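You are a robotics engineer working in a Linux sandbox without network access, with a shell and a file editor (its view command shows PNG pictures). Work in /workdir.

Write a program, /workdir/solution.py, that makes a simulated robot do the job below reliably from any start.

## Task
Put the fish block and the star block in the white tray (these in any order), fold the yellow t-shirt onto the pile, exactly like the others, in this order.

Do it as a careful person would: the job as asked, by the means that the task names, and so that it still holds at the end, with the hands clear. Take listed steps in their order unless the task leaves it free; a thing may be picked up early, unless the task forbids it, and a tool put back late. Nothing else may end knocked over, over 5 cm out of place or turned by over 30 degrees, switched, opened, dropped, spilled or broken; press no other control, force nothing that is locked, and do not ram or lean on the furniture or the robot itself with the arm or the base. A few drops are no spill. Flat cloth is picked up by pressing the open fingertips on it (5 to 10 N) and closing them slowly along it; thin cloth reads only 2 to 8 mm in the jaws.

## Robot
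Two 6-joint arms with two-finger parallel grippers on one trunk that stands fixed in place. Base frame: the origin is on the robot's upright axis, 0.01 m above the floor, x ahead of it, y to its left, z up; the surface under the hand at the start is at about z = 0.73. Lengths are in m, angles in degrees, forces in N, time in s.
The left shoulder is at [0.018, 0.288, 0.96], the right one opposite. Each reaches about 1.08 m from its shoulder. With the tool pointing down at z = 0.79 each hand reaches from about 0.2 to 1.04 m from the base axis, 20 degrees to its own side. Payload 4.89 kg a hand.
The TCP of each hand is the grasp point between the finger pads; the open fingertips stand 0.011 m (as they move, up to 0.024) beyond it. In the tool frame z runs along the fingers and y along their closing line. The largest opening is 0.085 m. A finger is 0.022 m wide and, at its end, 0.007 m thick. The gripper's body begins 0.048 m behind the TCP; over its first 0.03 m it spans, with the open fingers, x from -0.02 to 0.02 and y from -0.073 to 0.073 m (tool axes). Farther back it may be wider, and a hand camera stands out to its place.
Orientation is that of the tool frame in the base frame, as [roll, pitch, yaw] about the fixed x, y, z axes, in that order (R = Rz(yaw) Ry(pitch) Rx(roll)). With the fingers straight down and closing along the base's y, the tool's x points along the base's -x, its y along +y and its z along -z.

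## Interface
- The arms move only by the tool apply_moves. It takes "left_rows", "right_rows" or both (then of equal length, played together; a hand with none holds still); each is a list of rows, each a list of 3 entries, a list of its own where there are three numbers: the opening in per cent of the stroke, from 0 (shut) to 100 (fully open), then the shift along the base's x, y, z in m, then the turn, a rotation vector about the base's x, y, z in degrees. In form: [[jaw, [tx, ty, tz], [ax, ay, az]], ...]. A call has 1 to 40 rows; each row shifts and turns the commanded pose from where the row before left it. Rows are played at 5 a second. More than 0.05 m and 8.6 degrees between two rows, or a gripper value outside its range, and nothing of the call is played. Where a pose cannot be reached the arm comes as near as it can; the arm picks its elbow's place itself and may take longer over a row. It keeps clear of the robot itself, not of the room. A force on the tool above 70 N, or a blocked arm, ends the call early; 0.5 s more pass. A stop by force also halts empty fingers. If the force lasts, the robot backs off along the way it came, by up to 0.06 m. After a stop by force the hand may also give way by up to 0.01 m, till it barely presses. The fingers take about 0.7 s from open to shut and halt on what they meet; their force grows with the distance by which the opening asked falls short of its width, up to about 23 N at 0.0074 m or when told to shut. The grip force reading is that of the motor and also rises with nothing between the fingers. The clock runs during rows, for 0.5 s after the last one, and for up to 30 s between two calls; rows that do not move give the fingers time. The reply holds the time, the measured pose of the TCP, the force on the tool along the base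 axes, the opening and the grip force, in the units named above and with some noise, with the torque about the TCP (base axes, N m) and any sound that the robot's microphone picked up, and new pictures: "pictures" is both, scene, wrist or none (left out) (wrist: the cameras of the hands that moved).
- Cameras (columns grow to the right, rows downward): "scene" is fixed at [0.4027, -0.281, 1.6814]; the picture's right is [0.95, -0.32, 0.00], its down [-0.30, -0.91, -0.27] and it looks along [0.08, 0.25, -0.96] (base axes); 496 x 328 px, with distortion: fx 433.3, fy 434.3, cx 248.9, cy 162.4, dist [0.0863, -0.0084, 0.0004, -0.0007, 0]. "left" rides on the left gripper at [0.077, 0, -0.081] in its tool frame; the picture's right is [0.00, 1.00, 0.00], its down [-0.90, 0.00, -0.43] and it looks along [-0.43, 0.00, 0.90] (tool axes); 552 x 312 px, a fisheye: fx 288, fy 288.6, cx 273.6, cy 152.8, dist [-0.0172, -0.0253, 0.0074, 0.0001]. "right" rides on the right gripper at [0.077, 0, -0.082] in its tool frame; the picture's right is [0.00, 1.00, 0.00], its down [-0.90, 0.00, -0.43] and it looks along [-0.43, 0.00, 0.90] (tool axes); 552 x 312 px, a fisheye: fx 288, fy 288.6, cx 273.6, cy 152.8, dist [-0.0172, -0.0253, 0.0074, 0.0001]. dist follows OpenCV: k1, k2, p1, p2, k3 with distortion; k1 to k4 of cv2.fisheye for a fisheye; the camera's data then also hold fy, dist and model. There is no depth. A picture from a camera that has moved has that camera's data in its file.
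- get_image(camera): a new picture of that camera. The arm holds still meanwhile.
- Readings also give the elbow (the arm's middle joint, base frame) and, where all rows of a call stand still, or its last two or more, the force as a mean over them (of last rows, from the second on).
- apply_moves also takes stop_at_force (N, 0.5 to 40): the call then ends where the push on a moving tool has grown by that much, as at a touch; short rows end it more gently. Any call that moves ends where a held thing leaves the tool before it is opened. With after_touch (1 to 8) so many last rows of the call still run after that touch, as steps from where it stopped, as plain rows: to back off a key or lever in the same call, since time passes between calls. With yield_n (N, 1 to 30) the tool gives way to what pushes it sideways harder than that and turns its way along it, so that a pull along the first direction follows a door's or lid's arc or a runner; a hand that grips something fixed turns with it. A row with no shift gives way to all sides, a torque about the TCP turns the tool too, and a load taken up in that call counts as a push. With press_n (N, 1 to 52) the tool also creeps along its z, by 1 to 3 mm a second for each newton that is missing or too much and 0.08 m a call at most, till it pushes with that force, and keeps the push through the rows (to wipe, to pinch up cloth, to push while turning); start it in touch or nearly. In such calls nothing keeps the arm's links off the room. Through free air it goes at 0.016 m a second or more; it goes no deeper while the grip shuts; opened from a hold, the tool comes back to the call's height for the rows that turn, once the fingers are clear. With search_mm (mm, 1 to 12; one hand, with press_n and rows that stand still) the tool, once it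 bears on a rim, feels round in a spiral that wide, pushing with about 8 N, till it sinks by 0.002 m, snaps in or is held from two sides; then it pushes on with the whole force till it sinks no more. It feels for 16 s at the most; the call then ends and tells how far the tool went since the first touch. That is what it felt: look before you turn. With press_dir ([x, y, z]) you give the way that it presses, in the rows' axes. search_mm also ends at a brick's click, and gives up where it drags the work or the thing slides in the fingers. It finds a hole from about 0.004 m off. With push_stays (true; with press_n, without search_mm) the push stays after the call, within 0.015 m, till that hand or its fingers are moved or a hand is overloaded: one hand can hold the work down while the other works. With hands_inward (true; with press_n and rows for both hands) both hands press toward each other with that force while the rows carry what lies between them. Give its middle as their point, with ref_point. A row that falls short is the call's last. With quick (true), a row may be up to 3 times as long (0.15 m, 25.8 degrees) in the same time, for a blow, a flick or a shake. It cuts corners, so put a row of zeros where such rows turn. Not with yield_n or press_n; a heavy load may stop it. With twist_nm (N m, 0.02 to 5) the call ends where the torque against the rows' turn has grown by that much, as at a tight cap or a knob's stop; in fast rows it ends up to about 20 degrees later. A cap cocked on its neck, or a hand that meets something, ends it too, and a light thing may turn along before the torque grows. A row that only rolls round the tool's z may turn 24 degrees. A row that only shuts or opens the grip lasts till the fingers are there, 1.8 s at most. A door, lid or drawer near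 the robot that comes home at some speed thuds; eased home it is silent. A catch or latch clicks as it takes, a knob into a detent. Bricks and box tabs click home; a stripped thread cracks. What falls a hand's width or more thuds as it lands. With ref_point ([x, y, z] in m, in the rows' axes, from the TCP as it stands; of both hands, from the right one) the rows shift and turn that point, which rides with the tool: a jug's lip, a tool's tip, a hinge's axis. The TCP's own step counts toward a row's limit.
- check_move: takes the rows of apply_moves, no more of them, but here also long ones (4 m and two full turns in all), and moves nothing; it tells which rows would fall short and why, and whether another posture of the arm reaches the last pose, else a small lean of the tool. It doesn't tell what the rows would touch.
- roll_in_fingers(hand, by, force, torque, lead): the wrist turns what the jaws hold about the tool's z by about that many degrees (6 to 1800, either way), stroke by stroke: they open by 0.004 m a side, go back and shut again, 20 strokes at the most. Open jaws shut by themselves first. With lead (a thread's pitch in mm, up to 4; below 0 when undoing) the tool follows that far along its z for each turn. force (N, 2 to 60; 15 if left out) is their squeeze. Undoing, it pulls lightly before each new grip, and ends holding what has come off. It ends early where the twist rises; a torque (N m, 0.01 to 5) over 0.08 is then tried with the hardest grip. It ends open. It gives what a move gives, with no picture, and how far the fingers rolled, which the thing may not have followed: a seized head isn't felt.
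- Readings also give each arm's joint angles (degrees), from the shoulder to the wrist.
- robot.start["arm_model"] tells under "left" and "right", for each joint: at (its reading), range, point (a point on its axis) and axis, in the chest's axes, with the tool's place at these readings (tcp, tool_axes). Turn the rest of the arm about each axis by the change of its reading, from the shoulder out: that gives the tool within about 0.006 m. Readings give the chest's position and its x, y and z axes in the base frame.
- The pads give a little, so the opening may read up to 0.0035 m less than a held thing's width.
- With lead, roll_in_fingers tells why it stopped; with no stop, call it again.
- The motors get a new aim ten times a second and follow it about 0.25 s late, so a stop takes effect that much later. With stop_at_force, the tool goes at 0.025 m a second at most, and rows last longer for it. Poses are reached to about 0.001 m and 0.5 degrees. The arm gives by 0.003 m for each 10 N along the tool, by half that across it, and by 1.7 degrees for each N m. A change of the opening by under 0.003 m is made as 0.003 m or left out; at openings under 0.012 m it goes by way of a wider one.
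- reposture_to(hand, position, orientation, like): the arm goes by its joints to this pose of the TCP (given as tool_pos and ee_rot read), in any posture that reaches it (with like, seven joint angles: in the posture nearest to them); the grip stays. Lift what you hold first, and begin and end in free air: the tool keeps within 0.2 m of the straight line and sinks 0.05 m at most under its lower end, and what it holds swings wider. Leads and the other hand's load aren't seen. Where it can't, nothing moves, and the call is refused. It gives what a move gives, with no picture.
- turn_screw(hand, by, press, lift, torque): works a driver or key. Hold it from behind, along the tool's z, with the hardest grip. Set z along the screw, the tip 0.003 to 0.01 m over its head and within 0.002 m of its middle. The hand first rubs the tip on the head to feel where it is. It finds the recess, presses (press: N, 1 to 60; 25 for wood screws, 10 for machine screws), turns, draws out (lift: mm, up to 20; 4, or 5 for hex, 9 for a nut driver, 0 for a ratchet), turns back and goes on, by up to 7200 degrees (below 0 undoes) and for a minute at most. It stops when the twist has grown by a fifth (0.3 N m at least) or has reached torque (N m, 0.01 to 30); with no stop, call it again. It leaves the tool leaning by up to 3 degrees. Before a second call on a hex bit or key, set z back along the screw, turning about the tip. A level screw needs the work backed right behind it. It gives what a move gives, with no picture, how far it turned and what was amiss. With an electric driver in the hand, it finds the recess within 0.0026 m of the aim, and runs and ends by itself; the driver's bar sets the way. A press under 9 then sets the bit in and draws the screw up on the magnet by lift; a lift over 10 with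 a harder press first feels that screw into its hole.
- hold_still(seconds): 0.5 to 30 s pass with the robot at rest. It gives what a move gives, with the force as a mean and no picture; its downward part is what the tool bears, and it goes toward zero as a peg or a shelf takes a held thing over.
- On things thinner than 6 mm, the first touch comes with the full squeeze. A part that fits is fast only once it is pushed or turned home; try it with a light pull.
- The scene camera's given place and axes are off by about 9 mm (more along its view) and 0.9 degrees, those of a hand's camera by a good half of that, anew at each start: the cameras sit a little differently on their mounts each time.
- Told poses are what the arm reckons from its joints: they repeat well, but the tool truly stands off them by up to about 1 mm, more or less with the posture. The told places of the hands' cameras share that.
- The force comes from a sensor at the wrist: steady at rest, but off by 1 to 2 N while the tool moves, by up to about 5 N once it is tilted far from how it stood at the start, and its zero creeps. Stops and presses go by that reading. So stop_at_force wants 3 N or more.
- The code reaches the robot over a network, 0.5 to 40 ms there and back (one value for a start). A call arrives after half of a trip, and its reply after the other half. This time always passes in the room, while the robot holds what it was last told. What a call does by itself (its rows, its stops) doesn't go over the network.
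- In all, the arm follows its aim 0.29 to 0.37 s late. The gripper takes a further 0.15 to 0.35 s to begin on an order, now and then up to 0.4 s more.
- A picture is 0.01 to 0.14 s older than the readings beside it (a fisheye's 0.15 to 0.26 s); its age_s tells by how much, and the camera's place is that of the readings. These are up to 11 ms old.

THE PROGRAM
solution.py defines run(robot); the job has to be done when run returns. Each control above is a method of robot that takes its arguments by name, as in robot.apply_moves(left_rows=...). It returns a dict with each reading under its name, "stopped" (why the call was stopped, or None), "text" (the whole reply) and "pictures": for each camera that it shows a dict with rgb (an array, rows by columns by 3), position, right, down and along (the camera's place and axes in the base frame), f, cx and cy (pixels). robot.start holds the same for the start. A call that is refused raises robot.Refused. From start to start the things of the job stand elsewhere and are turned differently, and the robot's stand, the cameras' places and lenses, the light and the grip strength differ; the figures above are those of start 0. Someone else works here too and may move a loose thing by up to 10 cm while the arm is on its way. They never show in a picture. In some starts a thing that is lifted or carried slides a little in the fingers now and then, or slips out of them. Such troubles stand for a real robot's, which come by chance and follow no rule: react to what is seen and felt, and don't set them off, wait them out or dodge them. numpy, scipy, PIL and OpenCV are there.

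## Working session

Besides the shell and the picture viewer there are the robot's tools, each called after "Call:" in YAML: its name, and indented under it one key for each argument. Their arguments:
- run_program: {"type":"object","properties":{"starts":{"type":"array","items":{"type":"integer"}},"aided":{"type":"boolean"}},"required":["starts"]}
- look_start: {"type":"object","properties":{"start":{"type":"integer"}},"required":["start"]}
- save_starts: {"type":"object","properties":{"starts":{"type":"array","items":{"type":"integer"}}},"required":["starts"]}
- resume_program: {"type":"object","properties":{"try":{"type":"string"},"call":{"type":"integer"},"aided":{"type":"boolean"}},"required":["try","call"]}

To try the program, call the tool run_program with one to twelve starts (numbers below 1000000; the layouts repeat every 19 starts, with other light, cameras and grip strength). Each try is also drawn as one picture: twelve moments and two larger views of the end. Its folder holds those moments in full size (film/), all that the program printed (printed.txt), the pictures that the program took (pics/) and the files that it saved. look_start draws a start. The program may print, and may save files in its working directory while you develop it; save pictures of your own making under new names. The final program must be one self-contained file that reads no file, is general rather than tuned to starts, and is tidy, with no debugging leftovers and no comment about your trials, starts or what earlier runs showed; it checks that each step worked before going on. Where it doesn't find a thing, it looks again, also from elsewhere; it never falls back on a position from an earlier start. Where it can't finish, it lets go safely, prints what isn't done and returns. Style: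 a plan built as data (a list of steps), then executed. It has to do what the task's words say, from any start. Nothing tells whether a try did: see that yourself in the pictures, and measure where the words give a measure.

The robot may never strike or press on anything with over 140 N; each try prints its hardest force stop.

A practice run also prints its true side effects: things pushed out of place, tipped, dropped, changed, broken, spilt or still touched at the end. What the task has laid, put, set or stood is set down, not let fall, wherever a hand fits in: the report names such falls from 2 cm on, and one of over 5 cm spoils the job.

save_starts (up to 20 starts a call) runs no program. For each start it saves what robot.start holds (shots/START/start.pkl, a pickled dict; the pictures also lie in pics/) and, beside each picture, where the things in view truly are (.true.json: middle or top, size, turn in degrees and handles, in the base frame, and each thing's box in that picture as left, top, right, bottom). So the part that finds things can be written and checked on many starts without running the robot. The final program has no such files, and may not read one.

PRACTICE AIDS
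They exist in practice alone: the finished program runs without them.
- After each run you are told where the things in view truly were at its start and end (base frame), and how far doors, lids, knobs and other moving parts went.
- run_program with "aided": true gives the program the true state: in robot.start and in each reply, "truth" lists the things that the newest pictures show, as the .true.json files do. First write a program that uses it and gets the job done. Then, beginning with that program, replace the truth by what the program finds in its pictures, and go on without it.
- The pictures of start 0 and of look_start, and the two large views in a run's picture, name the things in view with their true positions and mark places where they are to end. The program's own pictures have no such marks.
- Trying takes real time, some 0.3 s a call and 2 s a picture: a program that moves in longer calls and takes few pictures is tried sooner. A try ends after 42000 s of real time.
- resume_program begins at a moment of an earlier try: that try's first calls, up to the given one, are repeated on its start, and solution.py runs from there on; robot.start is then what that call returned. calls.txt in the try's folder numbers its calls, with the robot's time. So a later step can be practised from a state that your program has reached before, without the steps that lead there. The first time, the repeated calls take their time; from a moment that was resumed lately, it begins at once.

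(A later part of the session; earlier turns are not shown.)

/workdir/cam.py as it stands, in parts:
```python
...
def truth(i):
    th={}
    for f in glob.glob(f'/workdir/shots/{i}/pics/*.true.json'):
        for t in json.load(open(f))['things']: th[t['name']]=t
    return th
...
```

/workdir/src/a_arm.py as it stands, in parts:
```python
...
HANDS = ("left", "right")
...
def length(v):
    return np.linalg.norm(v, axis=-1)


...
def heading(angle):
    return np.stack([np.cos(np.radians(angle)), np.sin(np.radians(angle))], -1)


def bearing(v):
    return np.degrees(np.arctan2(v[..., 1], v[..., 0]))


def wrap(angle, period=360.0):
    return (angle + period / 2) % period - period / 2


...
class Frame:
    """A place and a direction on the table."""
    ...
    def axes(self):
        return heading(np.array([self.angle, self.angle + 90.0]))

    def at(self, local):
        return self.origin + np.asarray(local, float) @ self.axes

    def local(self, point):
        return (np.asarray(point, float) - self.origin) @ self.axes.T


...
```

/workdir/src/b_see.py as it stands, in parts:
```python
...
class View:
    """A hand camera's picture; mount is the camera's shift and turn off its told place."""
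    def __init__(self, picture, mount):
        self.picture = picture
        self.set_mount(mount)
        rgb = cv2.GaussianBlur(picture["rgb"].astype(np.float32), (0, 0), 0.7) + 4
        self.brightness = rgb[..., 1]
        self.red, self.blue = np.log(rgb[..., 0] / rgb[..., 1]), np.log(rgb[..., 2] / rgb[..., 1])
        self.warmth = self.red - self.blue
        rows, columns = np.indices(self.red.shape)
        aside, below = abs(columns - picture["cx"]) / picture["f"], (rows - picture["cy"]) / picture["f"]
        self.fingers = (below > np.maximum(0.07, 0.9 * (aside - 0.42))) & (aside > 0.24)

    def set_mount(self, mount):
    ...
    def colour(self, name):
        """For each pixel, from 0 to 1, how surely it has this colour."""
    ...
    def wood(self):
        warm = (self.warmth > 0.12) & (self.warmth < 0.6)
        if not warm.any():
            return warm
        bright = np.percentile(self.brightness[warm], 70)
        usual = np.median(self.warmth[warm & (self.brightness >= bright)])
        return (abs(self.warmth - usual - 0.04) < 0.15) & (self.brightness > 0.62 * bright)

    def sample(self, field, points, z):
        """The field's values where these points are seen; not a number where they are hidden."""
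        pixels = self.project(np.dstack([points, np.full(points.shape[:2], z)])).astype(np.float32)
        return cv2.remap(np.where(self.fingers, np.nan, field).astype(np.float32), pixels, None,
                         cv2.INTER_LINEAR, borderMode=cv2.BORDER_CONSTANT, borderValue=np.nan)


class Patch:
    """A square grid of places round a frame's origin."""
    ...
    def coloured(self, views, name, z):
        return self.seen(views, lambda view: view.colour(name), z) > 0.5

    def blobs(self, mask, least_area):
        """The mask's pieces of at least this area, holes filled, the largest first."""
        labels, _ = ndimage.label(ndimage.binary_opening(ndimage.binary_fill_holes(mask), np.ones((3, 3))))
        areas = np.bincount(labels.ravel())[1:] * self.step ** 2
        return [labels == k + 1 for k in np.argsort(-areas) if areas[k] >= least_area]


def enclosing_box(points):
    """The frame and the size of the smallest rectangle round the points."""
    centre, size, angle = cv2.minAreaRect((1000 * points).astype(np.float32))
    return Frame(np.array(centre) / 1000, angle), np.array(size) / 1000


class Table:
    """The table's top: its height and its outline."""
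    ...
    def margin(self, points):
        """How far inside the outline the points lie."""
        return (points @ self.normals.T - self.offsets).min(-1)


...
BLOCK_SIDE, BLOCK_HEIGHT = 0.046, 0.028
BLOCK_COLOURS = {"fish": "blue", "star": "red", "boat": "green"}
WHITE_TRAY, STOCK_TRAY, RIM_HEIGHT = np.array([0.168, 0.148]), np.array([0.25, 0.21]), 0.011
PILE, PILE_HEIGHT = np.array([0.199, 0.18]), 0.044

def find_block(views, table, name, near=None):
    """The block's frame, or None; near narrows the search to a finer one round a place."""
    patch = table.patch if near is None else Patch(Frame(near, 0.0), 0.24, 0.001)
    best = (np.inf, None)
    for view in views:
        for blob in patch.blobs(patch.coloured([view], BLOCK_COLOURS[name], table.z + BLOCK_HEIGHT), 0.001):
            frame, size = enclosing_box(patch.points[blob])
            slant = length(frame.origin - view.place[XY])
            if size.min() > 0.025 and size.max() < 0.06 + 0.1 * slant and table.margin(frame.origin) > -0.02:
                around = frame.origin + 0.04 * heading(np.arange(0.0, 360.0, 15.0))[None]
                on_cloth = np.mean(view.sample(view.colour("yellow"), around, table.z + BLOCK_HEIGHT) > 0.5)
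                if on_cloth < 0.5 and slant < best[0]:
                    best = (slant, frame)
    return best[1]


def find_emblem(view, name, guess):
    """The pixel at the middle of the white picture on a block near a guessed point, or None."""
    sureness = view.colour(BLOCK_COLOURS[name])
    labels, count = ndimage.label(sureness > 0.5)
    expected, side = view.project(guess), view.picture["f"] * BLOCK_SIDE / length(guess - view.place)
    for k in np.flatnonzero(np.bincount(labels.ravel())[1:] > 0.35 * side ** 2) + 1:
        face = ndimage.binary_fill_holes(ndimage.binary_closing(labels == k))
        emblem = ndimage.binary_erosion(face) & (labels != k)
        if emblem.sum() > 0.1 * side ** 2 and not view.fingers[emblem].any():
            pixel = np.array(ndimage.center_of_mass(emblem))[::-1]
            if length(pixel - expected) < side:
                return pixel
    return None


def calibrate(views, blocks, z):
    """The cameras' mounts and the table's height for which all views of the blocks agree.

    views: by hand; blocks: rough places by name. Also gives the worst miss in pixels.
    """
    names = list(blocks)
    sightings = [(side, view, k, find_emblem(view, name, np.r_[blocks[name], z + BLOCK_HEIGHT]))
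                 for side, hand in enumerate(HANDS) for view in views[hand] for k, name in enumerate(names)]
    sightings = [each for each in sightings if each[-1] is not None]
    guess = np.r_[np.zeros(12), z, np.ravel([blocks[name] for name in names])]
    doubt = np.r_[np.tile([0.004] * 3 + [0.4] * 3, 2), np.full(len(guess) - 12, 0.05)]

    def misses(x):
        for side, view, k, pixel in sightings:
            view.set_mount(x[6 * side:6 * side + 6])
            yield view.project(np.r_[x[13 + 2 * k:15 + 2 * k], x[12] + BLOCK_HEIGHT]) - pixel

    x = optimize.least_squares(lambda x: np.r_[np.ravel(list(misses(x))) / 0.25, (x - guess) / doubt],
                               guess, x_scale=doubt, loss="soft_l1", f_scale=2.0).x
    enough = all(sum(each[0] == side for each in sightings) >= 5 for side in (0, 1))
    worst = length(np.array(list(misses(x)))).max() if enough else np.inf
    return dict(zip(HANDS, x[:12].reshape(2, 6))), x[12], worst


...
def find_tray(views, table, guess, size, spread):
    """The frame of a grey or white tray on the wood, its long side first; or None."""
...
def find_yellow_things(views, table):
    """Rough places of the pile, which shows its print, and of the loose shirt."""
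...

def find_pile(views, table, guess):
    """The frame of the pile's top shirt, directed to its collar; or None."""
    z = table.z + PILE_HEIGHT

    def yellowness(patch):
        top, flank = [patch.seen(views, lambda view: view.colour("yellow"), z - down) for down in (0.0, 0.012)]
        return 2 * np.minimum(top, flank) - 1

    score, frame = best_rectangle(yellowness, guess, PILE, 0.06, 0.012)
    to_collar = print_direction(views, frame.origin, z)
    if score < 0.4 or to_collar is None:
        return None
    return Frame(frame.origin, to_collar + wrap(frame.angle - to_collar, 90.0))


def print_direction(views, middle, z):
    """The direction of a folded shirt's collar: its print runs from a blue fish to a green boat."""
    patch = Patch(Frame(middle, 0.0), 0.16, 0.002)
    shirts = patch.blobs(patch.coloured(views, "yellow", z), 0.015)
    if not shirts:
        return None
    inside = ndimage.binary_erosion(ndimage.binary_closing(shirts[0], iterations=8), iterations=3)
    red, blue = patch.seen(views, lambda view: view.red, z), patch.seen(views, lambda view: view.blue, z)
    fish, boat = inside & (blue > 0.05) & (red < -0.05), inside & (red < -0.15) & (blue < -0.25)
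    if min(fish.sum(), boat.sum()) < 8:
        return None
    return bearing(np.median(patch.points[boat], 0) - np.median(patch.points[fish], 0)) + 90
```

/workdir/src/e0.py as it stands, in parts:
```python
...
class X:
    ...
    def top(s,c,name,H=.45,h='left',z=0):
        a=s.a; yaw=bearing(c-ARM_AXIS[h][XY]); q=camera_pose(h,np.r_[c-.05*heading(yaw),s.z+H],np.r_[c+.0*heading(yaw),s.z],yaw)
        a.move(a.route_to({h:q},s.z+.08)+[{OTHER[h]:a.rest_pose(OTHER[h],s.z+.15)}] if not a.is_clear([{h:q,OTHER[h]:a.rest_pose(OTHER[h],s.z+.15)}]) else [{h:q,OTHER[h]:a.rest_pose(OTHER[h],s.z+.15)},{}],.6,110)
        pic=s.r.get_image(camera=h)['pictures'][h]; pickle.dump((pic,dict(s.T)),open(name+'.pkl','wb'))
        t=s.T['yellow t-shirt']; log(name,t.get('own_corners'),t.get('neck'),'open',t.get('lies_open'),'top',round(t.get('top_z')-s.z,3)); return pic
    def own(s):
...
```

```bash
cd /workdir
cat >> cam.py <<'E'
def D(i): return pickle.load(open(glob.glob(f'/workdir/runs/0[12][019]_start{i}/D.pkl')[0],'rb'))
DS=[i for i in range(19,38) if i not in(26,28)]
def show(ims,cols,sc=1):
    ims=[cv2.resize(np.ascontiguousarray(i),None,fx=sc,fy=sc,interpolation=cv2.INTER_CUBIC if sc>1 else cv2.INTER_AREA) for i in ims]
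    H=max(i.shape[0] for i in ims);W=max(i.shape[1] for i in ims); o=np.zeros((H*((len(ims)+cols-1)//cols),W*cols,3),np.uint8)
    for k,i in enumerate(ims): o[k//cols*H:k//cols*H+i.shape[0],k%cols*W:k%cols*W+i.shape[1]]=i
    cv2.imwrite('/workdir/view/z.png',o[...,::-1])
E
python -c "
from cam import *
show([p['rgb'] for i in (21,29) for h,p in D(i)['survey']],4,.7)
"
```

```text
(no output)
```

View /workdir/view/z.png

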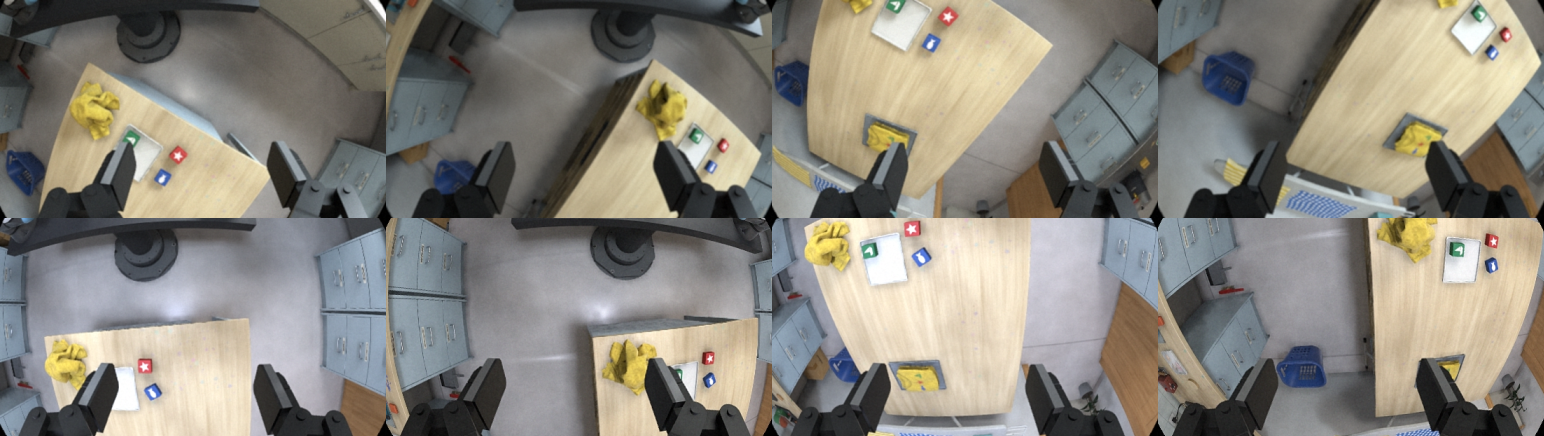

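```bash
cd /workdir; ls shots; python -c "
from cam import *
for i in range(19):
    t=truth(i); a=t.get('white tray',{}); s=t.get('yellow t-shirt',{})
    try: u=D(i+19)['truth']
    except: u=None
    print(i,a.get('top'),a.get('yaw'),s.get('centre'),'|',u and (u['white tray']['top'],u['white tray']['yaw'],u['yellow t-shirt']['centre']))
"
```

```text
0
1
10
11
12
13
14
15
16
17
18
2
3
4
5
6
7
8
9
0 [0.607, -0.126, 0.734] 135.0 [0.457, -0.282, 0.764] | ([0.607, -0.126, 0.74], 135.0, [0.457, -0.282, 0.77])
1 [0.731, 0.049, 0.745] -144.0 [0.815, -0.163, 0.774] | ([0.731, 0.049, 0.748], -144.0, [0.815, -0.163, 0.778])
2 [0.675, 0.117, 0.737] 146.0 [0.511, -0.034, 0.766] | ([0.675, 0.117, 0.737], 146.0, [0.511, -0.034, 0.766])
3 [0.672, -0.647, 0.747] 173.0 [0.601, -0.832, 0.777] | ([0.453, -0.369, 0.737], 173.0, [0.382, -0.554, 0.766])
4 [0.757, 0.036, 0.735] -120.0 [0.875, -0.159, 0.765] | ([0.757, 0.036, 0.753], -120.0, [0.875, -0.159, 0.782])
5 [0.47, 0.035, 0.736] -179.0 [0.469, -0.171, 0.765] | ([0.47, 0.035, 0.754], -179.0, [0.469, -0.171, 0.783])
6 [0.569, -0.343, 0.746] -174.0 [0.528, -0.561, 0.776] | ([0.569, -0.343, 0.736], -174.0, [0.528, -0.561, 0.766])
7 [0.617, -0.139, 0.746] 133.0 [0.474, -0.278, 0.776] | None
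8 [0.646, -0.094, 0.735] -142.0 [0.74, -0.287, 0.765] | ([0.646, -0.094, 0.736], -142.0, [0.74, -0.287, 0.766])
9 [0.775, 0.058, 0.735] -142.0 [0.863, -0.157, 0.765] | None
10 [0.753, -0.115, 0.737] -130.0 [0.841, -0.331, 0.767] | ([0.742, 0.065, 0.742], -175.0, [0.652, -0.15, 0.772])
11 [0.652, -0.163, 0.744] 126.0 [0.512, -0.298, 0.774] | ([0.652, -0.163, 0.735], 126.0, [0.513, -0.298, 0.765])
12 [0.649, -0.052, 0.751] -138.0 [0.711, -0.271, 0.781] | ([0.649, -0.052, 0.753], -138.0, [0.711, -0.271, 0.782])
13 [0.563, -0.002, 0.74] 134.0 [0.42, -0.143, 0.77] | ([0.563, -0.002, 0.75], 134.0, [0.42, -0.143, 0.779])
14 [0.653, -0.089, 0.736] 130.0 [0.492, -0.224, 0.766] | ([0.653, -0.089, 0.734], 130.0, [0.492, -0.224, 0.764])
15 [0.621, 0.18, 0.741] 142.0 [0.449, 0.047, 0.771] | ([0.621, 0.18, 0.742], 142.0, [0.449, 0.047, 0.771])
16 [0.586, -0.071, 0.753] 132.0 [0.452, -0.237, 0.782] | ([0.586, -0.071, 0.747], 132.0, [0.452, -0.237, 0.776])
17 [0.73, 0.015, 0.743] -136.0 [0.85, -0.146, 0.772] | ([0.73, 0.015, 0.741], -136.0, [0.85, -0.146, 0.771])
18 [0.571, -0.066, 0.753] 133.0 [0.448, -0.243, 0.783] | ([0.571, -0.066, 0.752], 133.0, [0.448, -0.243, 0.782])
```

Call:
save_starts:
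  starts: [38,39,40,41,42,44,45,46,47,48,49,50,51,52,53,54,55,56,60,79]

```text
shots/38: start.pkl, pics/000_scene.true.json, pics/000_right.true.json, pics/000_left.true.json
shots/39: start.pkl, pics/000_scene.true.json, pics/000_right.true.json, pics/000_left.true.json
shots/40: start.pkl, pics/000_scene.true.json, pics/000_right.true.json, pics/000_left.true.json
shots/41: start.pkl, pics/000_scene.true.json, pics/000_right.true.json, pics/000_left.true.json
shots/42: start.pkl, pics/000_scene.true.json, pics/000_right.true.json, pics/000_left.true.json
shots/44: start.pkl, pics/000_scene.true.json, pics/000_right.true.json, pics/000_left.true.json
shots/45: start.pkl, pics/000_scene.true.json, pics/000_right.true.json, pics/000_left.true.json
shots/46: start.pkl, pics/000_scene.true.json, pics/000_right.true.json, pics/000_left.true.json
shots/47: start.pkl, pics/000_scene.true.json, pics/000_right.true.json, pics/000_left.true.json
shots/48: start.pkl, pics/000_scene.true.json, pics/000_right.true.json, pics/000_left.true.json
shots/49: start.pkl, pics/000_scene.true.json, pics/000_right.true.json, pics/000_left.true.json
shots/50: start.pkl, pics/000_scene.true.json, pics/000_right.true.json, pics/000_left.true.json
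shots/51: start.pkl, pics/000_scene.true.json, pics/000_right.true.json, pics/000_left.true.json
shots/52: start.pkl, pics/000_scene.true.json, pics/000_right.true.json, pics/000_left.true.json
shots/53: start.pkl, pics/000_scene.true.json, pics/000_right.true.json, pics/000_left.true.json
shots/54: start.pkl, pics/000_scene.true.json, pics/000_right.true.json, pics/000_left.true.json
shots/55: start.pkl, pics/000_scene.true.json, pics/000_right.true.json, pics/000_left.true.json
shots/56: start.pkl, pics/000_scene.true.json, pics/000_right.true.json, pics/000_left.true.json
shots/60: start.pkl, pics/000_scene.true.json, pics/000_right.true.json, pics/000_left.true.json
shots/79: start.pkl, pics/000_scene.true.json, pics/000_right.true.json, pics/000_left.true.json
```

Call:
save_starts:
  starts: [57,58,59,61,63,64,65,66,67,68,69,70,71,72,73,74,75,83,86,98]

```text
shots/57: start.pkl, pics/000_scene.true.json, pics/000_right.true.json, pics/000_left.true.json
shots/58: start.pkl, pics/000_scene.true.json, pics/000_right.true.json, pics/000_left.true.json
shots/59: start.pkl, pics/000_scene.true.json, pics/000_right.true.json, pics/000_left.true.json
shots/61: start.pkl, pics/000_scene.true.json, pics/000_right.true.json, pics/000_left.true.json
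shots/63: start.pkl, pics/000_scene.true.json, pics/000_right.true.json, pics/000_left.true.json
shots/64: start.pkl, pics/000_scene.true.json, pics/000_right.true.json, pics/000_left.true.json
shots/65: start.pkl, pics/000_scene.true.json, pics/000_right.true.json, pics/000_left.true.json
shots/66: start.pkl, pics/000_scene.true.json, pics/000_right.true.json, pics/000_left.true.json
shots/67: start.pkl, pics/000_scene.true.json, pics/000_right.true.json, pics/000_left.true.json
shots/68: start.pkl, pics/000_scene.true.json, pics/000_right.true.json, pics/000_left.true.json
shots/69: start.pkl, pics/000_scene.true.json, pics/000_right.true.json, pics/000_left.true.json
shots/70: start.pkl, pics/000_scene.true.json, pics/000_right.true.json, pics/000_left.true.json
shots/71: start.pkl, pics/000_scene.true.json, pics/000_right.true.json, pics/000_left.true.json
shots/72: start.pkl, pics/000_scene.true.json, pics/000_right.true.json, pics/000_left.true.json
shots/73: start.pkl, pics/000_scene.true.json, pics/000_right.true.json, pics/000_left.true.json
shots/74: start.pkl, pics/000_scene.true.json, pics/000_right.true.json, pics/000_left.true.json
shots/75: start.pkl, pics/000_scene.true.json, pics/000_right.true.json, pics/000_left.true.json
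shots/83: start.pkl, pics/000_scene.true.json, pics/000_right.true.json, pics/000_left.true.json
shots/86: start.pkl, pics/000_scene.true.json, pics/000_right.true.json, pics/000_left.true.json
shots/98: start.pkl, pics/000_scene.true.json, pics/000_right.true.json, pics/000_left.true.json
```

```bash
cd /workdir; sleep 5; python -c "
from cam import *
import os
S=sorted(map(int,os.listdir('shots')))
for l in range(19):
    o=[]
    for i in S:
        if i%19==l:
            t=truth(i); s=t.get('yellow t-shirt'); a=t.get('white tray')
            o.append(f\"{i}:{a and (a['top'][0],a['top'][1],a['yaw'])}\")
    print(*o)
"
```

```text
0:(0.607, -0.126, 135.0) 38:(0.607, -0.126, 135.0) 57:(0.607, -0.126, 135.0)
1:(0.731, 0.049, -144.0) 39:(0.731, 0.049, -144.0) 58:(0.731, 0.049, -144.0)
2:(0.675, 0.117, 146.0) 40:(0.734, 0.051, -124.0) 59:(0.734, 0.051, -124.0)
3:(0.672, -0.647, 173.0) 41:(0.672, -0.647, 173.0) 60:(0.672, -0.647, 173.0) 79:(0.672, -0.647, 173.0) 98:(0.672, -0.647, 173.0)
4:(0.757, 0.036, -120.0) 42:(0.757, 0.037, -120.0) 61:(0.757, 0.037, -120.0)
5:(0.47, 0.035, -179.0)
6:(0.569, -0.343, -174.0) 44:(0.569, -0.343, -174.0) 63:(0.569, -0.343, -174.0)
7:(0.617, -0.139, 133.0) 45:(0.617, -0.139, 133.0) 64:(0.535, 0.338, 178.0) 83:(0.617, -0.139, 133.0)
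8:(0.646, -0.094, -142.0) 46:(0.646, -0.094, -142.0) 65:(0.646, -0.094, -142.0)
9:(0.775, 0.058, -142.0) 47:(0.775, 0.058, -142.0) 66:(0.775, 0.058, -142.0)
10:(0.753, -0.115, -130.0) 48:(0.779, 0.219, -175.0) 67:(0.779, 0.219, -175.0) 86:(0.779, 0.219, -175.0)
11:(0.652, -0.163, 126.0) 49:(0.652, -0.163, 126.0) 68:(0.652, -0.163, 126.0)
12:(0.649, -0.052, -138.0) 50:(0.649, -0.052, -138.0) 69:(0.649, -0.052, -138.0)
13:(0.563, -0.002, 134.0) 51:(0.563, -0.002, 134.0) 70:(0.563, -0.002, 134.0)
14:(0.653, -0.089, 130.0) 52:(0.653, -0.089, 130.0) 71:(0.653, -0.089, 130.0)
15:(0.621, 0.18, 142.0) 53:(0.621, 0.18, 142.0) 72:(0.415, 0.126, -173.0)
16:(0.586, -0.071, 132.0) 54:(0.586, -0.071, 132.0) 73:(0.586, -0.071, 132.0)
17:(0.73, 0.015, -136.0) 55:(0.73, 0.015, -136.0) 74:(0.73, 0.015, -136.0)
18:(0.571, -0.066, 133.0) 56:(0.571, -0.067, 133.0) 75:(0.571, -0.067, 133.0)
```

```bash
cd /workdir
python -c "
from cam import *
d=D(30); show([p['rgb'] for h in d['cal'] for p in d['cal'][h]]+[p['rgb'] for k in('tray','heap','pile') for p in d[k][1]]+[p['rgb'] for p in D(23)['pile'][1]],4,.7)
"
```

```text
(no output)
```

View /workdir/view/z.png

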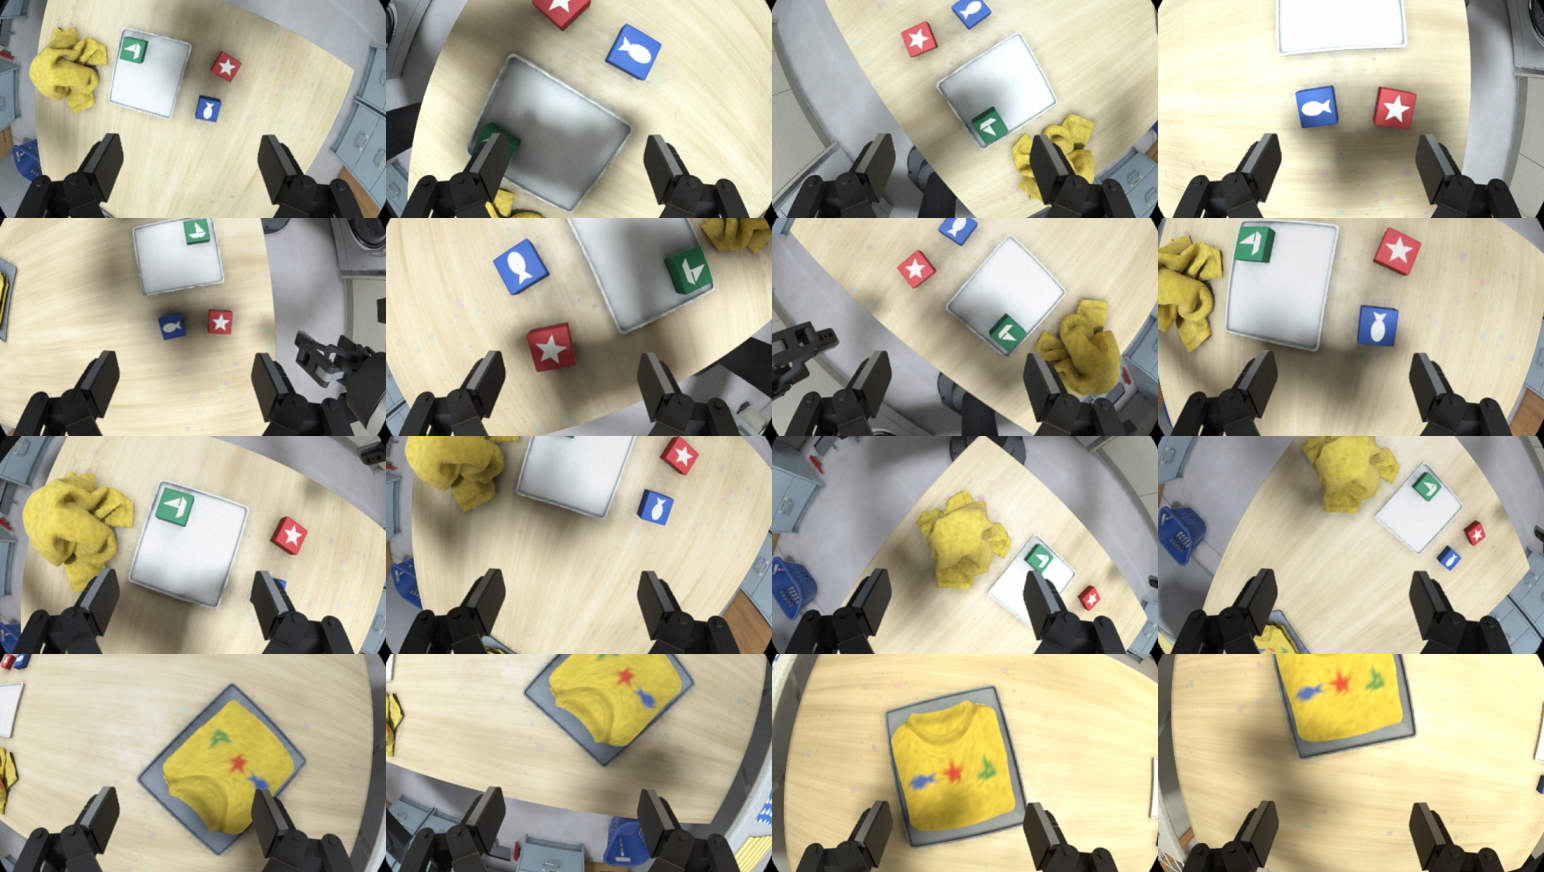

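```bash
cd /workdir; cat > lib.py <<'E'
from cam import *
import time
for f in ('a_arm','b_see'): exec(open(f'/workdir/src/{f}.py').read())
np.set_printoptions(precision=1,suppress=True,linewidth=220)
def err(F,t,per):
    if F is None: return 'None'
    p=np.array(t.get('centre',t.get('top'))[:2]); return '%4.1f/%4.1f'%(1000*length(F.origin-p),wrap(F.angle-t['yaw'],per))
E
cat > t2.py <<'E'
from lib import *
from multiprocessing import Pool
def one(i):
    d=D(i); T=d['truth']; z=T['fish block']['foot_top_z'][0]; t0=time.time()
    V=[View(p,np.zeros(6)) for h,p in d['survey']]; table=Table(V,.74)
    B={n:find_block(V,table,n) for n in BLOCK_COLOURS}; o=[i]+[err(B[n],T[n+' block'],90)[:4] for n in B]
    C={h:[View(p,np.zeros(6)) for p in d['cal'][h]] for h in HANDS}
    M,zz,w=calibrate(C,{n:np.array(T[n+' block']['centre'][:2])+.005 for n in B},.74)
    o+=['| z %.1f w %.1f'%(1000*(zz-z),w)]; table.z=zz
    for h in HANDS: o+=[err(find_block(C[h][1:2]+C[h][3:],table,n,np.array(T[n+' block']['centre'][:2])),T[n+' block'],90) for n in ('fish','star')]
    h,P=d['tray']; o+=['| tray',err(find_tray([View(P[0],M[h])],table,np.array(T['boat block']['centre'][:2]),WHITE_TRAY,.08),T['white tray'],180)]
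    if 'pile' in d:
        h,P=d['pile']; V=[View(p,M[h]) for p in P]; pt=sorted(d['pt'],key=lambda t:-t['centre'][2]); g=np.array(pt[0]['centre'][:2])+.015
        o+=['| pile',err(find_pile(V,table,g),pt[0],360),err(find_tray(V,table,g,STOCK_TRAY,.05),pt[-1],180)]
    return o+['%.1fs'%(time.time()-t0)],(M,zz)
R=Pool(8).map(one,DS)
for o,_ in R: print(*o)
pickle.dump({i:r[1] for i,r in zip(DS,R)},open('cal.pkl','wb'))
E
nproc; python t2.py 2>&1 | grep -v Warn
```

```text
2
19 538. None None | z -2.3 w 0.4  1.8/-0.2  3.2/-0.7  2.1/ 0.6  3.4/-0.5 | tray  1.7/ 0.0 | pile 16.5/87.5  1.1/89.5 6.9s
20 16.6 21.2  3.6 | z 0.2 w 0.8  1.3/-0.2  2.9/-0.8  1.2/-0.2  5.0/ 0.3 | tray  1.3/-0.5 | pile 15.8/86.0  0.8/-90.0 8.4s
21 None  7.8 15.3 | z -0.0 w 0.7  2.0/-0.9  4.7/-2.0  3.3/-0.0  4.0/-0.3 | tray  0.7/-0.5 6.3s
22 22.9  6.0  3.0 | z -0.1 w 0.4  5.5/-0.3  1.3/-0.1  1.9/-0.8  1.3/-0.1 | tray  1.1/ 0.0 | pile 16.8/87.0  0.6/-90.0 5.1s
23 None None  9.5 | z -3.8 w 0.5  0.5/-0.6  3.2/-0.7  1.1/-0.6  2.4/-0.7 | tray  2.2/ 0.0 | pile 17.0/88.0  2.1/89.5 9.2s
24 None  5.2 14.0 | z -0.4 w 0.5  2.1/ 1.0  4.4/-0.4  1.8/ 1.0 10.4/ 0.8 | tray  1.4/ 0.0 | pile 15.4/87.5  0.9/89.5 4.7s
25 None  6.7  9.2 | z -2.4 w 0.5  1.3/ 0.4  3.1/-0.1  1.1/ 0.6  3.0/ 0.9 | tray  0.4/ 0.0 | pile 15.3/87.0  0.5/-89.5 8.1s
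27 816. None 22.1 | z -2.7 w 0.6  1.8/ 0.4  1.5/-1.0  1.4/ 0.4  1.4/-1.0 | tray  1.2/-0.5 | pile 17.3/87.5  2.0/-89.5 6.9s
29 23.1  2.5  1.0 | z -2.1 w 0.6  1.7/ 0.5  1.6/-1.0  1.7/ 0.1  2.1/-1.0 | tray  1.6/-1.0 3.7s
30 None 17.7 26.2 | z 0.2 w 0.6  3.1/-1.2  3.5/-0.4  3.4/-0.8  3.3/-0.4 | tray  3.1/-1.0 | pile 15.0/87.0  2.0/89.5 7.3s
31 14.7  2.5  7.2 | z 3.4 w 0.3  2.4/-0.7  3.8/ 0.2  1.9/-0.3  3.5/-0.2 | tray  0.4/-1.0 | pile 18.2/87.5  2.1/-90.0 7.1s
32 579. 17.5 14.2 | z 1.9 w 0.8  2.5/-0.0  8.9/ 0.0  2.7/-0.0  3.2/-0.8 | tray  3.3/ 0.0 | pile 17.6/87.0  0.5/-90.0 6.0s
33 509. 15.8 19.7 | z 1.4 w 2.1  1.4/-0.2  2.4/-1.0  1.1/ 0.2  3.3/-1.0 | tray  1.6/-1.0 | pile 17.6/87.0  1.0/-90.0 6.2s
34 37.4  1.8 31.2 | z 0.8 w 0.8  2.4/ 0.0 17.2/38.7  4.0/ 0.0  4.5/-0.2 | tray  1.5/ 0.0 | pile 12.6/86.5  3.1/-89.5 3.2s
35 18.9  4.3 10.8 | z 2.9 w 1.0  2.3/ 0.3  4.1/ 0.2  2.5/-0.4  2.9/ 0.2 | tray  0.9/ 0.0 | pile 15.8/86.5  1.4/-90.0 3.5s
36 None None  9.8 | z 13.8 w 1.0  2.3/ 0.5  3.0/-0.0  2.0/ 0.8  3.4/-0.0 | tray  0.3/ 0.0 | pile 11.6/87.5  4.9/89.5 5.0s
37 567.  7.5  3.2 | z -2.9 w 2.1  1.7/ 0.1  2.0/ 0.0  2.4/ 1.0  1.1/ 0.0 | tray  2.0/ 0.5 | pile 18.0/88.0  1.3/-90.0 4.3s
```

```bash
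cd /workdir; cat > t3.py <<'E'
from lib import *
cal=pickle.load(open('cal.pkl','rb')); ims=[]
for i in (19,20,24,31):
    d=D(i); M,_=cal[i]; h,P=d['pile']; v=View(P[0],M[h]); pt=sorted(d['pt'],key=lambda t:-t['centre'][2]); 
    if i==19: print(pt)
    z=d['truth']['fish block']['foot_top_z'][0]
    p=Patch(Frame(np.array(pt[0]['centre'][:2]),pt[0]['yaw']-90),.14,.00075)
    im=np.nan_to_num(np.dstack([v.sample(P[0]['rgb'][...,k],p.points,z+.044) for k in range(3)])).astype('u1')
    m=(abs(p.local)<=PILE/2).all(-1); im[m&~ndimage.binary_erosion(m)]=(255,0,255); ims.append(im)
show(ims,4)
E
python t3.py
```

```text
[{'name': 'folded yellow t-shirt', 'centre': [1.027, -0.51, 0.771], 'size': [0.18, 0.199, 0.02], 'yaw': 109.0, 'tilt': 0, 'foot_top_z': [0.761, 0.781]}, {'name': 'folded yellow t-shirt', 'centre': [1.031, -0.503, 0.75], 'size': [0.18, 0.199, 0.02], 'yaw': 108.0, 'tilt': 0, 'foot_top_z': [0.738, 0.763]}, {'name': 'stock tray', 'centre': [1.026, -0.507, 0.742], 'size': [0.21, 0.25, 0.011], 'yaw': 109.0, 'tilt': 0, 'foot_top_z': [0.736, 0.747]}]
```

View /workdir/view/z.png

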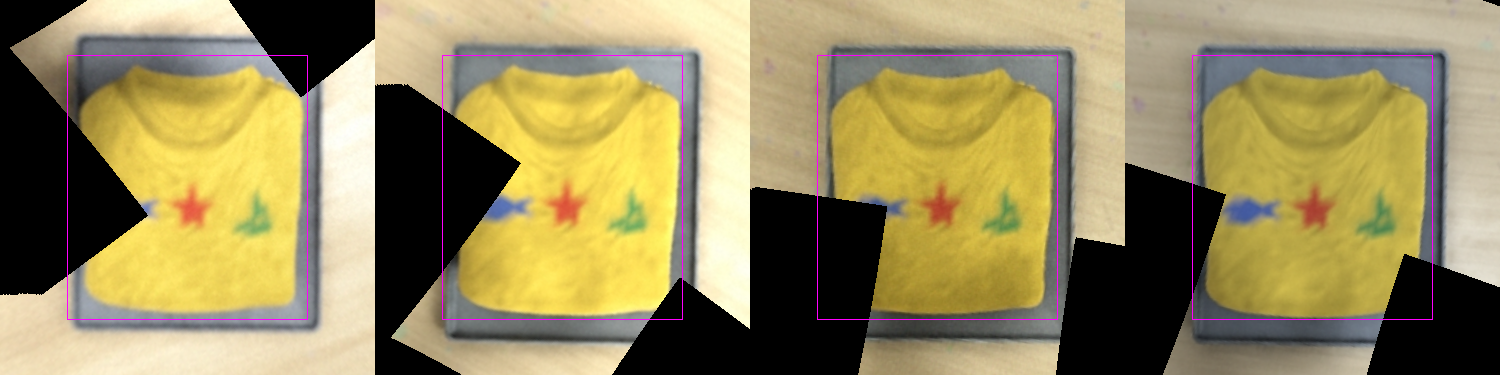

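```bash
cd /workdir
cat > t3.py <<'E'
from lib import *
cal=pickle.load(open('cal.pkl','rb')); ims=[]
for i in (19,20,22,23,24,31,33,36):
    d=D(i); M,_=cal[i]; h,P=d['heap']; v=View(P[0],M[h]); t=d['truth']['yellow t-shirt']
    z=d['truth']['fish block']['foot_top_z'][0]; c=np.array(t['centre'][:2]); F=Frame(c,bearing(np.array(t['neck'][:2])-c))
    p=Patch(F,.14,.00075)
    im=np.nan_to_num(np.dstack([v.sample(P[0]['rgb'][...,k],p.points,z+.008) for k in range(3)])).astype('u1')
    for k,q in enumerate(t['own_corners']+[t['neck']]):
        u=(F.local(q[:2])+.14)/.00075; cv2.circle(im,(int(u[1]),int(u[0])),3,(255,0,255),-1); cv2.putText(im,'01BAN'[k],(int(u[1]),int(u[0])),0,.6,(0,0,255),2)
    ims.append(im)
show(ims,4)
E
python t3.py
```

```text
(no output)
```

View /workdir/view/z.png

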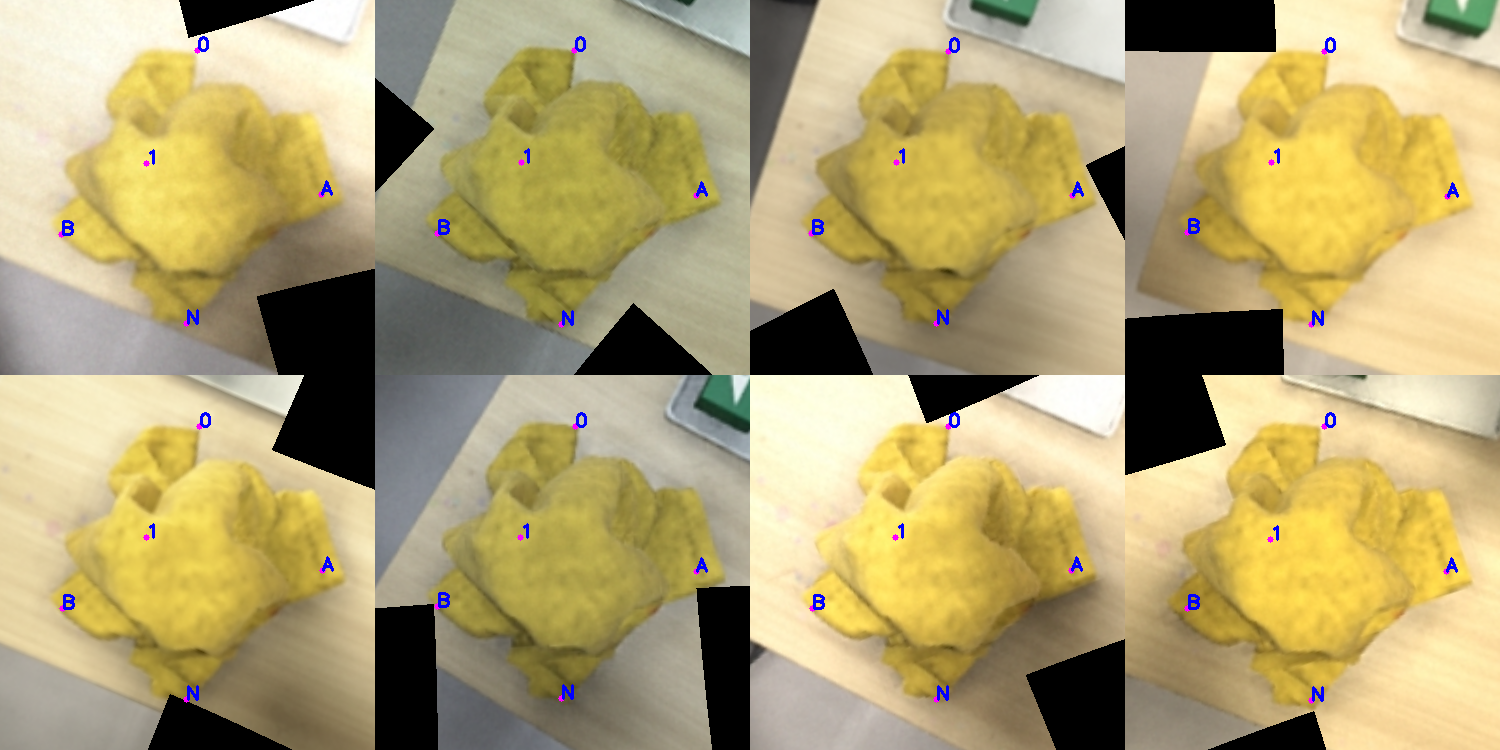

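```bash
cd /workdir; python - <<'E'
import re
s=open('src/b_see.py').read()
s=s.replace('''        self.fingers = (below > np.maximum(0.07, 0.9 * (aside - 0.42))) & (aside > 0.24)
''','''        grey = ndimage.binary_opening((abs(self.warmth) < 0.18) | (self.brightness < 60), iterations=2)
        self.fingers = ((below > np.maximum(0.07, 0.9 * (aside - 0.42))) & (aside > 0.24)
                        & ndimage.binary_dilation(grey, iterations=7))
''')
a=s.index('def find_block'); b=s.index('def find_emblem')
s=s[:a]+'''def find_block(views, table, name, near=None):
    """The block's frame, or None; near narrows the search to a finer one round a place."""
    patch = table.patch if near is None else Patch(Frame(near, 0.0), 0.2, 0.001)
    for view in sorted(views, key=lambda view: view.axes[Z, Z]):
        sureness = view.colour(BLOCK_COLOURS[name])
        solid = ndimage.binary_erosion(ndimage.binary_fill_holes(ndimage.binary_closing(sureness > 0.3, iterations=4)))
        top, foot = [view.sample(np.maximum(sureness, solid), patch.points, table.z + up) > 0.5
                     for up in (BLOCK_HEIGHT + 0.001, 0.005)]
        for blob in patch.blobs(top & foot, 0.0008):
            frame, size = enclosing_box(patch.points[blob])
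            around = frame.origin + 0.036 * heading(np.arange(0.0, 360.0, 15.0))[None]
            cloth = view.sample(view.colour("yellow"), around, table.z + BLOCK_HEIGHT)
            if (size.min() > 0.02 and size.max() < 0.065 and table.margin(frame.origin) > 0.01
                    and np.mean(cloth < 0.5) > 0.7):
                return frame
    return None


'''+s[b:]
s=s.replace('''    """The cameras' mounts and the table's height for which all views of the blocks agree.

    views: by hand; blocks: rough places by name. Also gives the worst miss in pixels.
    """''','''    """The cameras' mounts for which all views of the blocks agree, and the worst miss in pixels.

    views: by hand; blocks: rough places by name.
    """''')
s=s.replace('''    guess = np.r_[np.zeros(12), z, np.ravel''','''    guess = np.r_[np.zeros(12), np.ravel''')
s=s.replace('''x[13 + 2 * k:15 + 2 * k], x[12] + BLOCK_HEIGHT''','''x[12 + 2 * k:14 + 2 * k], z + BLOCK_HEIGHT''')
s=s.replace('''x[:12].reshape(2, 6))), x[12], worst''','''x[:12].reshape(2, 6))), worst''')
a=s.index('def find_pile'); b=s.index('def print_direction')
s=s[:a]+'''def find_cloth(views, guess, z, half=0.33):
    """Points that fill the outline of the yellow cloth nearest to a place, or None."""
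    patch = Patch(Frame(guess, 0.0), half, 0.0015)
    pieces = [patch.points[blob] for blob in patch.blobs(patch.coloured(views, "yellow", z), 0.012)]
    return min(pieces, key=lambda points: length(points.mean(0) - guess), default=None)


def find_pile(views, table, guess):
    """The frames of the stock tray and of its top shirt, both directed to the collar; or None."""
    tray = find_tray(views, table, guess, STOCK_TRAY, 0.07)
    cloth = find_cloth(views, guess, table.z + PILE_HEIGHT - 0.01, 0.2)
    to_collar = print_direction(views, guess, table.z + PILE_HEIGHT)
    if tray is None or cloth is None or to_collar is None:
        return None
    tray = Frame(tray.origin, to_collar + wrap(tray.angle - to_collar, 180.0))
    return tray, Frame(tray.at(np.percentile(tray.local(cloth), [0.3, 99.7], 0).mean(0)), tray.angle)


'''+s[b:]
open('src/b_see.py','w').write(s)
E
cat > t2.py <<'E'
from lib import *
from multiprocessing import Pool
def one(i):
    d=D(i); T=d['truth']; z=T['fish block']['foot_top_z'][0]; t0=time.time()
    V=[View(p,np.zeros(6)) for h,p in d['survey']]; table=Table(V,z)
    B={n:find_block(V,table,n) for n in BLOCK_COLOURS}; o=[i]+[err(B[n],T[n+' block'],90)[:4] for n in B]
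    Y=find_yellow_things(V,table); o+=[Y and int(1000*length(Y[1]-T['yellow t-shirt']['centre'][:2]))]
    C={h:[View(p,np.zeros(6)) for p in d['cal'][h]] for h in HANDS}
    M,w=calibrate(C,{n:np.array(T[n+' block']['centre'][:2])+.005 for n in B},z)
    o+=['| w %.1f'%(w)]
    for h in HANDS: o+=[err(find_block(C[h][1:2]+C[h][3:],table,n,np.array(T[n+' block']['centre'][:2])),T[n+' block'],90) for n in ('fish','star')]
    h,P=d['tray']; o+=['| tray',err(find_tray([View(P[0],M[h])],table,np.array(T['boat block']['centre'][:2]),WHITE_TRAY,.08),T['white tray'],180)]
    if 'pile' in d:
        h,P=d['pile']; V=[View(p,M[h]) for p in P]; pt=sorted(d['pt'],key=lambda t:-t['centre'][2]); g=np.array(pt[0]['centre'][:2])+.015
        a,b=find_pile(V,table,g); o+=['| pile',err(a,pt[-1],360),1000*b.local(pt[0]['centre'][:2])]
    return o+['%.1fs'%(time.time()-t0)],(M,z)
R=Pool(2).map(one,DS)
for o,_ in R: print(*o)
pickle.dump({i:r[1] for i,r in zip(DS,R)},open('cal.pkl','wb'))
E
python t2.py 2>&1 | grep -v Warn
```

```text
19  6.1  7.8  7.1 19 | w 0.4  1.0/-0.2  1.4/ 0.1  0.6/ 0.1  1.7/-0.4 | tray  0.8/ 0.0 | pile  1.1/89.5 [3.5 0.5] 1.9s
20  3.6  6.4  1.7 11 | w 0.8  1.0/-0.2  0.6/-0.3  1.0/-0.2  5.9/-2.0 | tray  1.3/-0.5 | pile  0.8/90.0 [2.  1.8] 1.7s
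21  9.6  7.4 10.5 13 | w 0.6  1.0/-0.5  1.6/-2.0  0.9/-0.9  1.3/-0.2 | tray  0.7/-0.5 1.4s
22  7.6  3.5 12.0 28 | w 0.4  0.5/-0.8  0.6/-0.4  0.4/-0.8  0.7/-0.1 | tray  1.1/ 0.0 | pile  0.6/90.0 [1.9 0.8] 1.6s
23  8.1 None 11.7 8 | w 0.5  0.3/-0.6 None  0.4/-0.6  1.1/-1.4 | tray  1.0/ 0.0 | pile  1.0/89.5 [1.7 0.4] 1.9s
24  6.3  4.1  7.4 9 | w 0.5  0.0/ 1.0  0.8/-0.4  0.7/ 1.0  1.4/-1.3 | tray  1.4/ 0.0 | pile  0.9/89.5 [3.1 1.9] 1.5s
25 10.8 10.0 10.5 34 | w 0.4  0.6/ 0.0  1.2/ 0.1  0.4/ 0.9  1.7/ 0.9 | tray  1.4/ 0.0 | pile  0.5/90.5 [2.5 1.8] 1.5s
27  3.1 18.2  6.8 26 | w 0.6  0.3/-0.1  0.5/-1.0  0.7/ 0.6  1.1/-1.0 | tray  1.2/-0.5 | pile  1.7/90.0 [ 2.1 -0.2] 1.6s
29  6.5 10.0  7.8 693 | w 0.7  0.1/ 1.0  0.5/-1.0  0.1/ 0.1  0.7/-1.0 | tray  0.9/-1.0 1.3s
30  9.7  8.9 13.9 22 | w 0.6  2.1/-1.2  2.1/-0.8  2.4/-1.2  1.5/ 0.2 | tray  3.1/-1.0 | pile  2.0/89.5 [1.4 1.9] 1.8s
31  5.7  3.2  7.1 25 | w 0.3  1.4/-0.8  1.8/-0.2  2.2/ 0.1  1.8/ 0.4 | tray  0.8/-1.0 | pile  1.2/90.0 [3.6 0.6] 1.6s
32 11.4  8.1  9.0 3 | w 0.8  0.8/ 0.1  0.7/-0.5  0.8/-0.8  1.4/-0.2 | tray  3.3/ 0.0 | pile  0.5/90.0 [2.7 0.3] 1.6s
33  4.6  4.7  7.0 18 | w 2.1  0.4/-0.2  1.5/-1.0  0.7/ 0.2  1.9/-1.0 | tray  1.6/-1.0 | pile  1.0/90.0 [ 2.6 -0.3] 1.9s
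34  2.7  2.5  7.4 7 | w 0.7  0.7/ 0.0  1.0/-0.6  1.5/ 0.0  1.2/-0.1 | tray  1.5/ 0.0 | pile  3.4/90.5 [4.1 3.7] 1.5s
35  6.5  2.4  7.8 14 | w 0.9  1.0/-0.4  1.5/-0.2  1.2/-0.4  1.4/-0.2 | tray  0.9/ 0.0 | pile  1.3/90.0 [2.6 2.2] 1.8s
36  6.3 12.6  8.0 8 | w 1.5  0.3/ 0.8  0.9/ 0.4  1.5/ 0.5  1.4/-0.0 | tray  2.0/ 0.0 | pile  1.9/90.0 [2.4 3. ] 1.7s
37  9.6  9.6  3.2 7 | w 2.0  0.3/ 0.1  1.5/ 0.0  1.1/ 0.7  0.8/ 0.0 | tray  1.0/ 0.5 | pile  2.1/90.0 [3.8 0.5] 1.7s
```

```bash
cd /workdir; cat > t3.py <<'E'
from lib import *
np.set_printoptions(precision=2)
for n in ('star','fish','boat'):
  o=[]
  for i in DS:
    d=D(i); t=d['truth'][n+' block']; F=Frame(np.array(t['centre'][:2]),t['yaw']); M=pickle.load(open('cal.pkl','rb'))[i][0]
    for h in HANDS:
      for p in d['cal'][h]:
        v=View(p,M[h]); P=F.at([[[.017,.017],[-.017,.017],[.017,-.017],[-.017,-.017]]]); z=t['foot_top_z'][1]
        o.append([i]+[np.median(v.sample(f,P,z)) for f in (v.red,v.blue,v.brightness,p['rgb'][...,0])])
  o=np.array(o); o=o[np.isfinite(o).all(1)]; print(n,np.percentile(o[:,1:],[0,5,50,95,100],0).T)
# yellow and wood
Y=[];Wd=[]
for i in DS:
    d=D(i); t=d['truth']['yellow t-shirt']; z=d['truth']['fish block']['foot_top_z'][0]; h,P=d['heap']; v=View(P[0],np.zeros(6))
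    p=Patch(Frame(np.array(t['centre'][:2]),0),.04,.002); Y.append([np.nanpercentile(v.sample(f,p.points,z+.04),q) for f,q in ((v.red,50),(v.blue,50),(v.blue,95),(v.brightness,50))]+[np.median(v.blue[v.wood()]),np.percentile(v.blue[v.wood()],2)])
print(np.array(Y).T)
show([p['rgb'] for h,p in D(23)['survey']]+[p['rgb'] for p in D(23)['cal']['left']],4,.7)
E
python t3.py
```

```text
star [[  0.68   0.77   0.87   0.99   1.02]
 [ -0.13  -0.1   -0.     0.07   0.11]
 [ 40.79  50.92  84.04 113.02 131.23]
 [106.42 123.58 197.32 251.31 254.87]]
fish [[ -0.51  -0.43  -0.36  -0.26  -0.23]
 [  0.38   0.39   0.51   0.6    0.62]
 [ 50.63  65.86 106.13 139.84 155.82]
 [ 29.01  40.21  70.51 101.07 110.77]]
boat [[ -0.91  -0.78  -0.69  -0.58  -0.52]
 [ -0.5   -0.45  -0.35  -0.24  -0.2 ]
 [ 74.03  86.64 141.19 177.95 192.91]
 [ 30.97  37.01  66.57  90.42  97.73]]
[[  0.11   0.06   0.11   0.13   0.15   0.13   0.07   0.06   0.13   0.09   0.08   0.13   0.16   0.11   0.11   0.16   0.12]
 [ -0.75  -0.83  -0.84  -0.85  -0.88  -0.89  -0.78  -0.81  -0.76  -0.75  -0.75  -0.83  -0.85  -0.85  -0.8   -0.95  -0.84]
 [ -0.64  -0.74  -0.74  -0.72  -0.79  -0.72  -0.68  -0.72  -0.63  -0.63  -0.65  -0.74  -0.73  -0.75  -0.71  -0.84  -0.76]
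 [214.24 169.87 180.07 185.98 218.31 202.65 241.17 221.06 193.84 206.42 170.21 217.37 204.53 201.55 203.35 214.98 209.21]
 [ -0.14  -0.19  -0.18  -0.21  -0.28  -0.25  -0.19  -0.2   -0.16  -0.13  -0.14  -0.2   -0.21  -0.22  -0.17  -0.31  -0.2 ]
 [ -0.21  -0.23  -0.24  -0.25  -0.34  -0.31  -0.22  -0.24  -0.24  -0.19  -0.18  -0.26  -0.27  -0.3   -0.22  -0.35  -0.25]]
```

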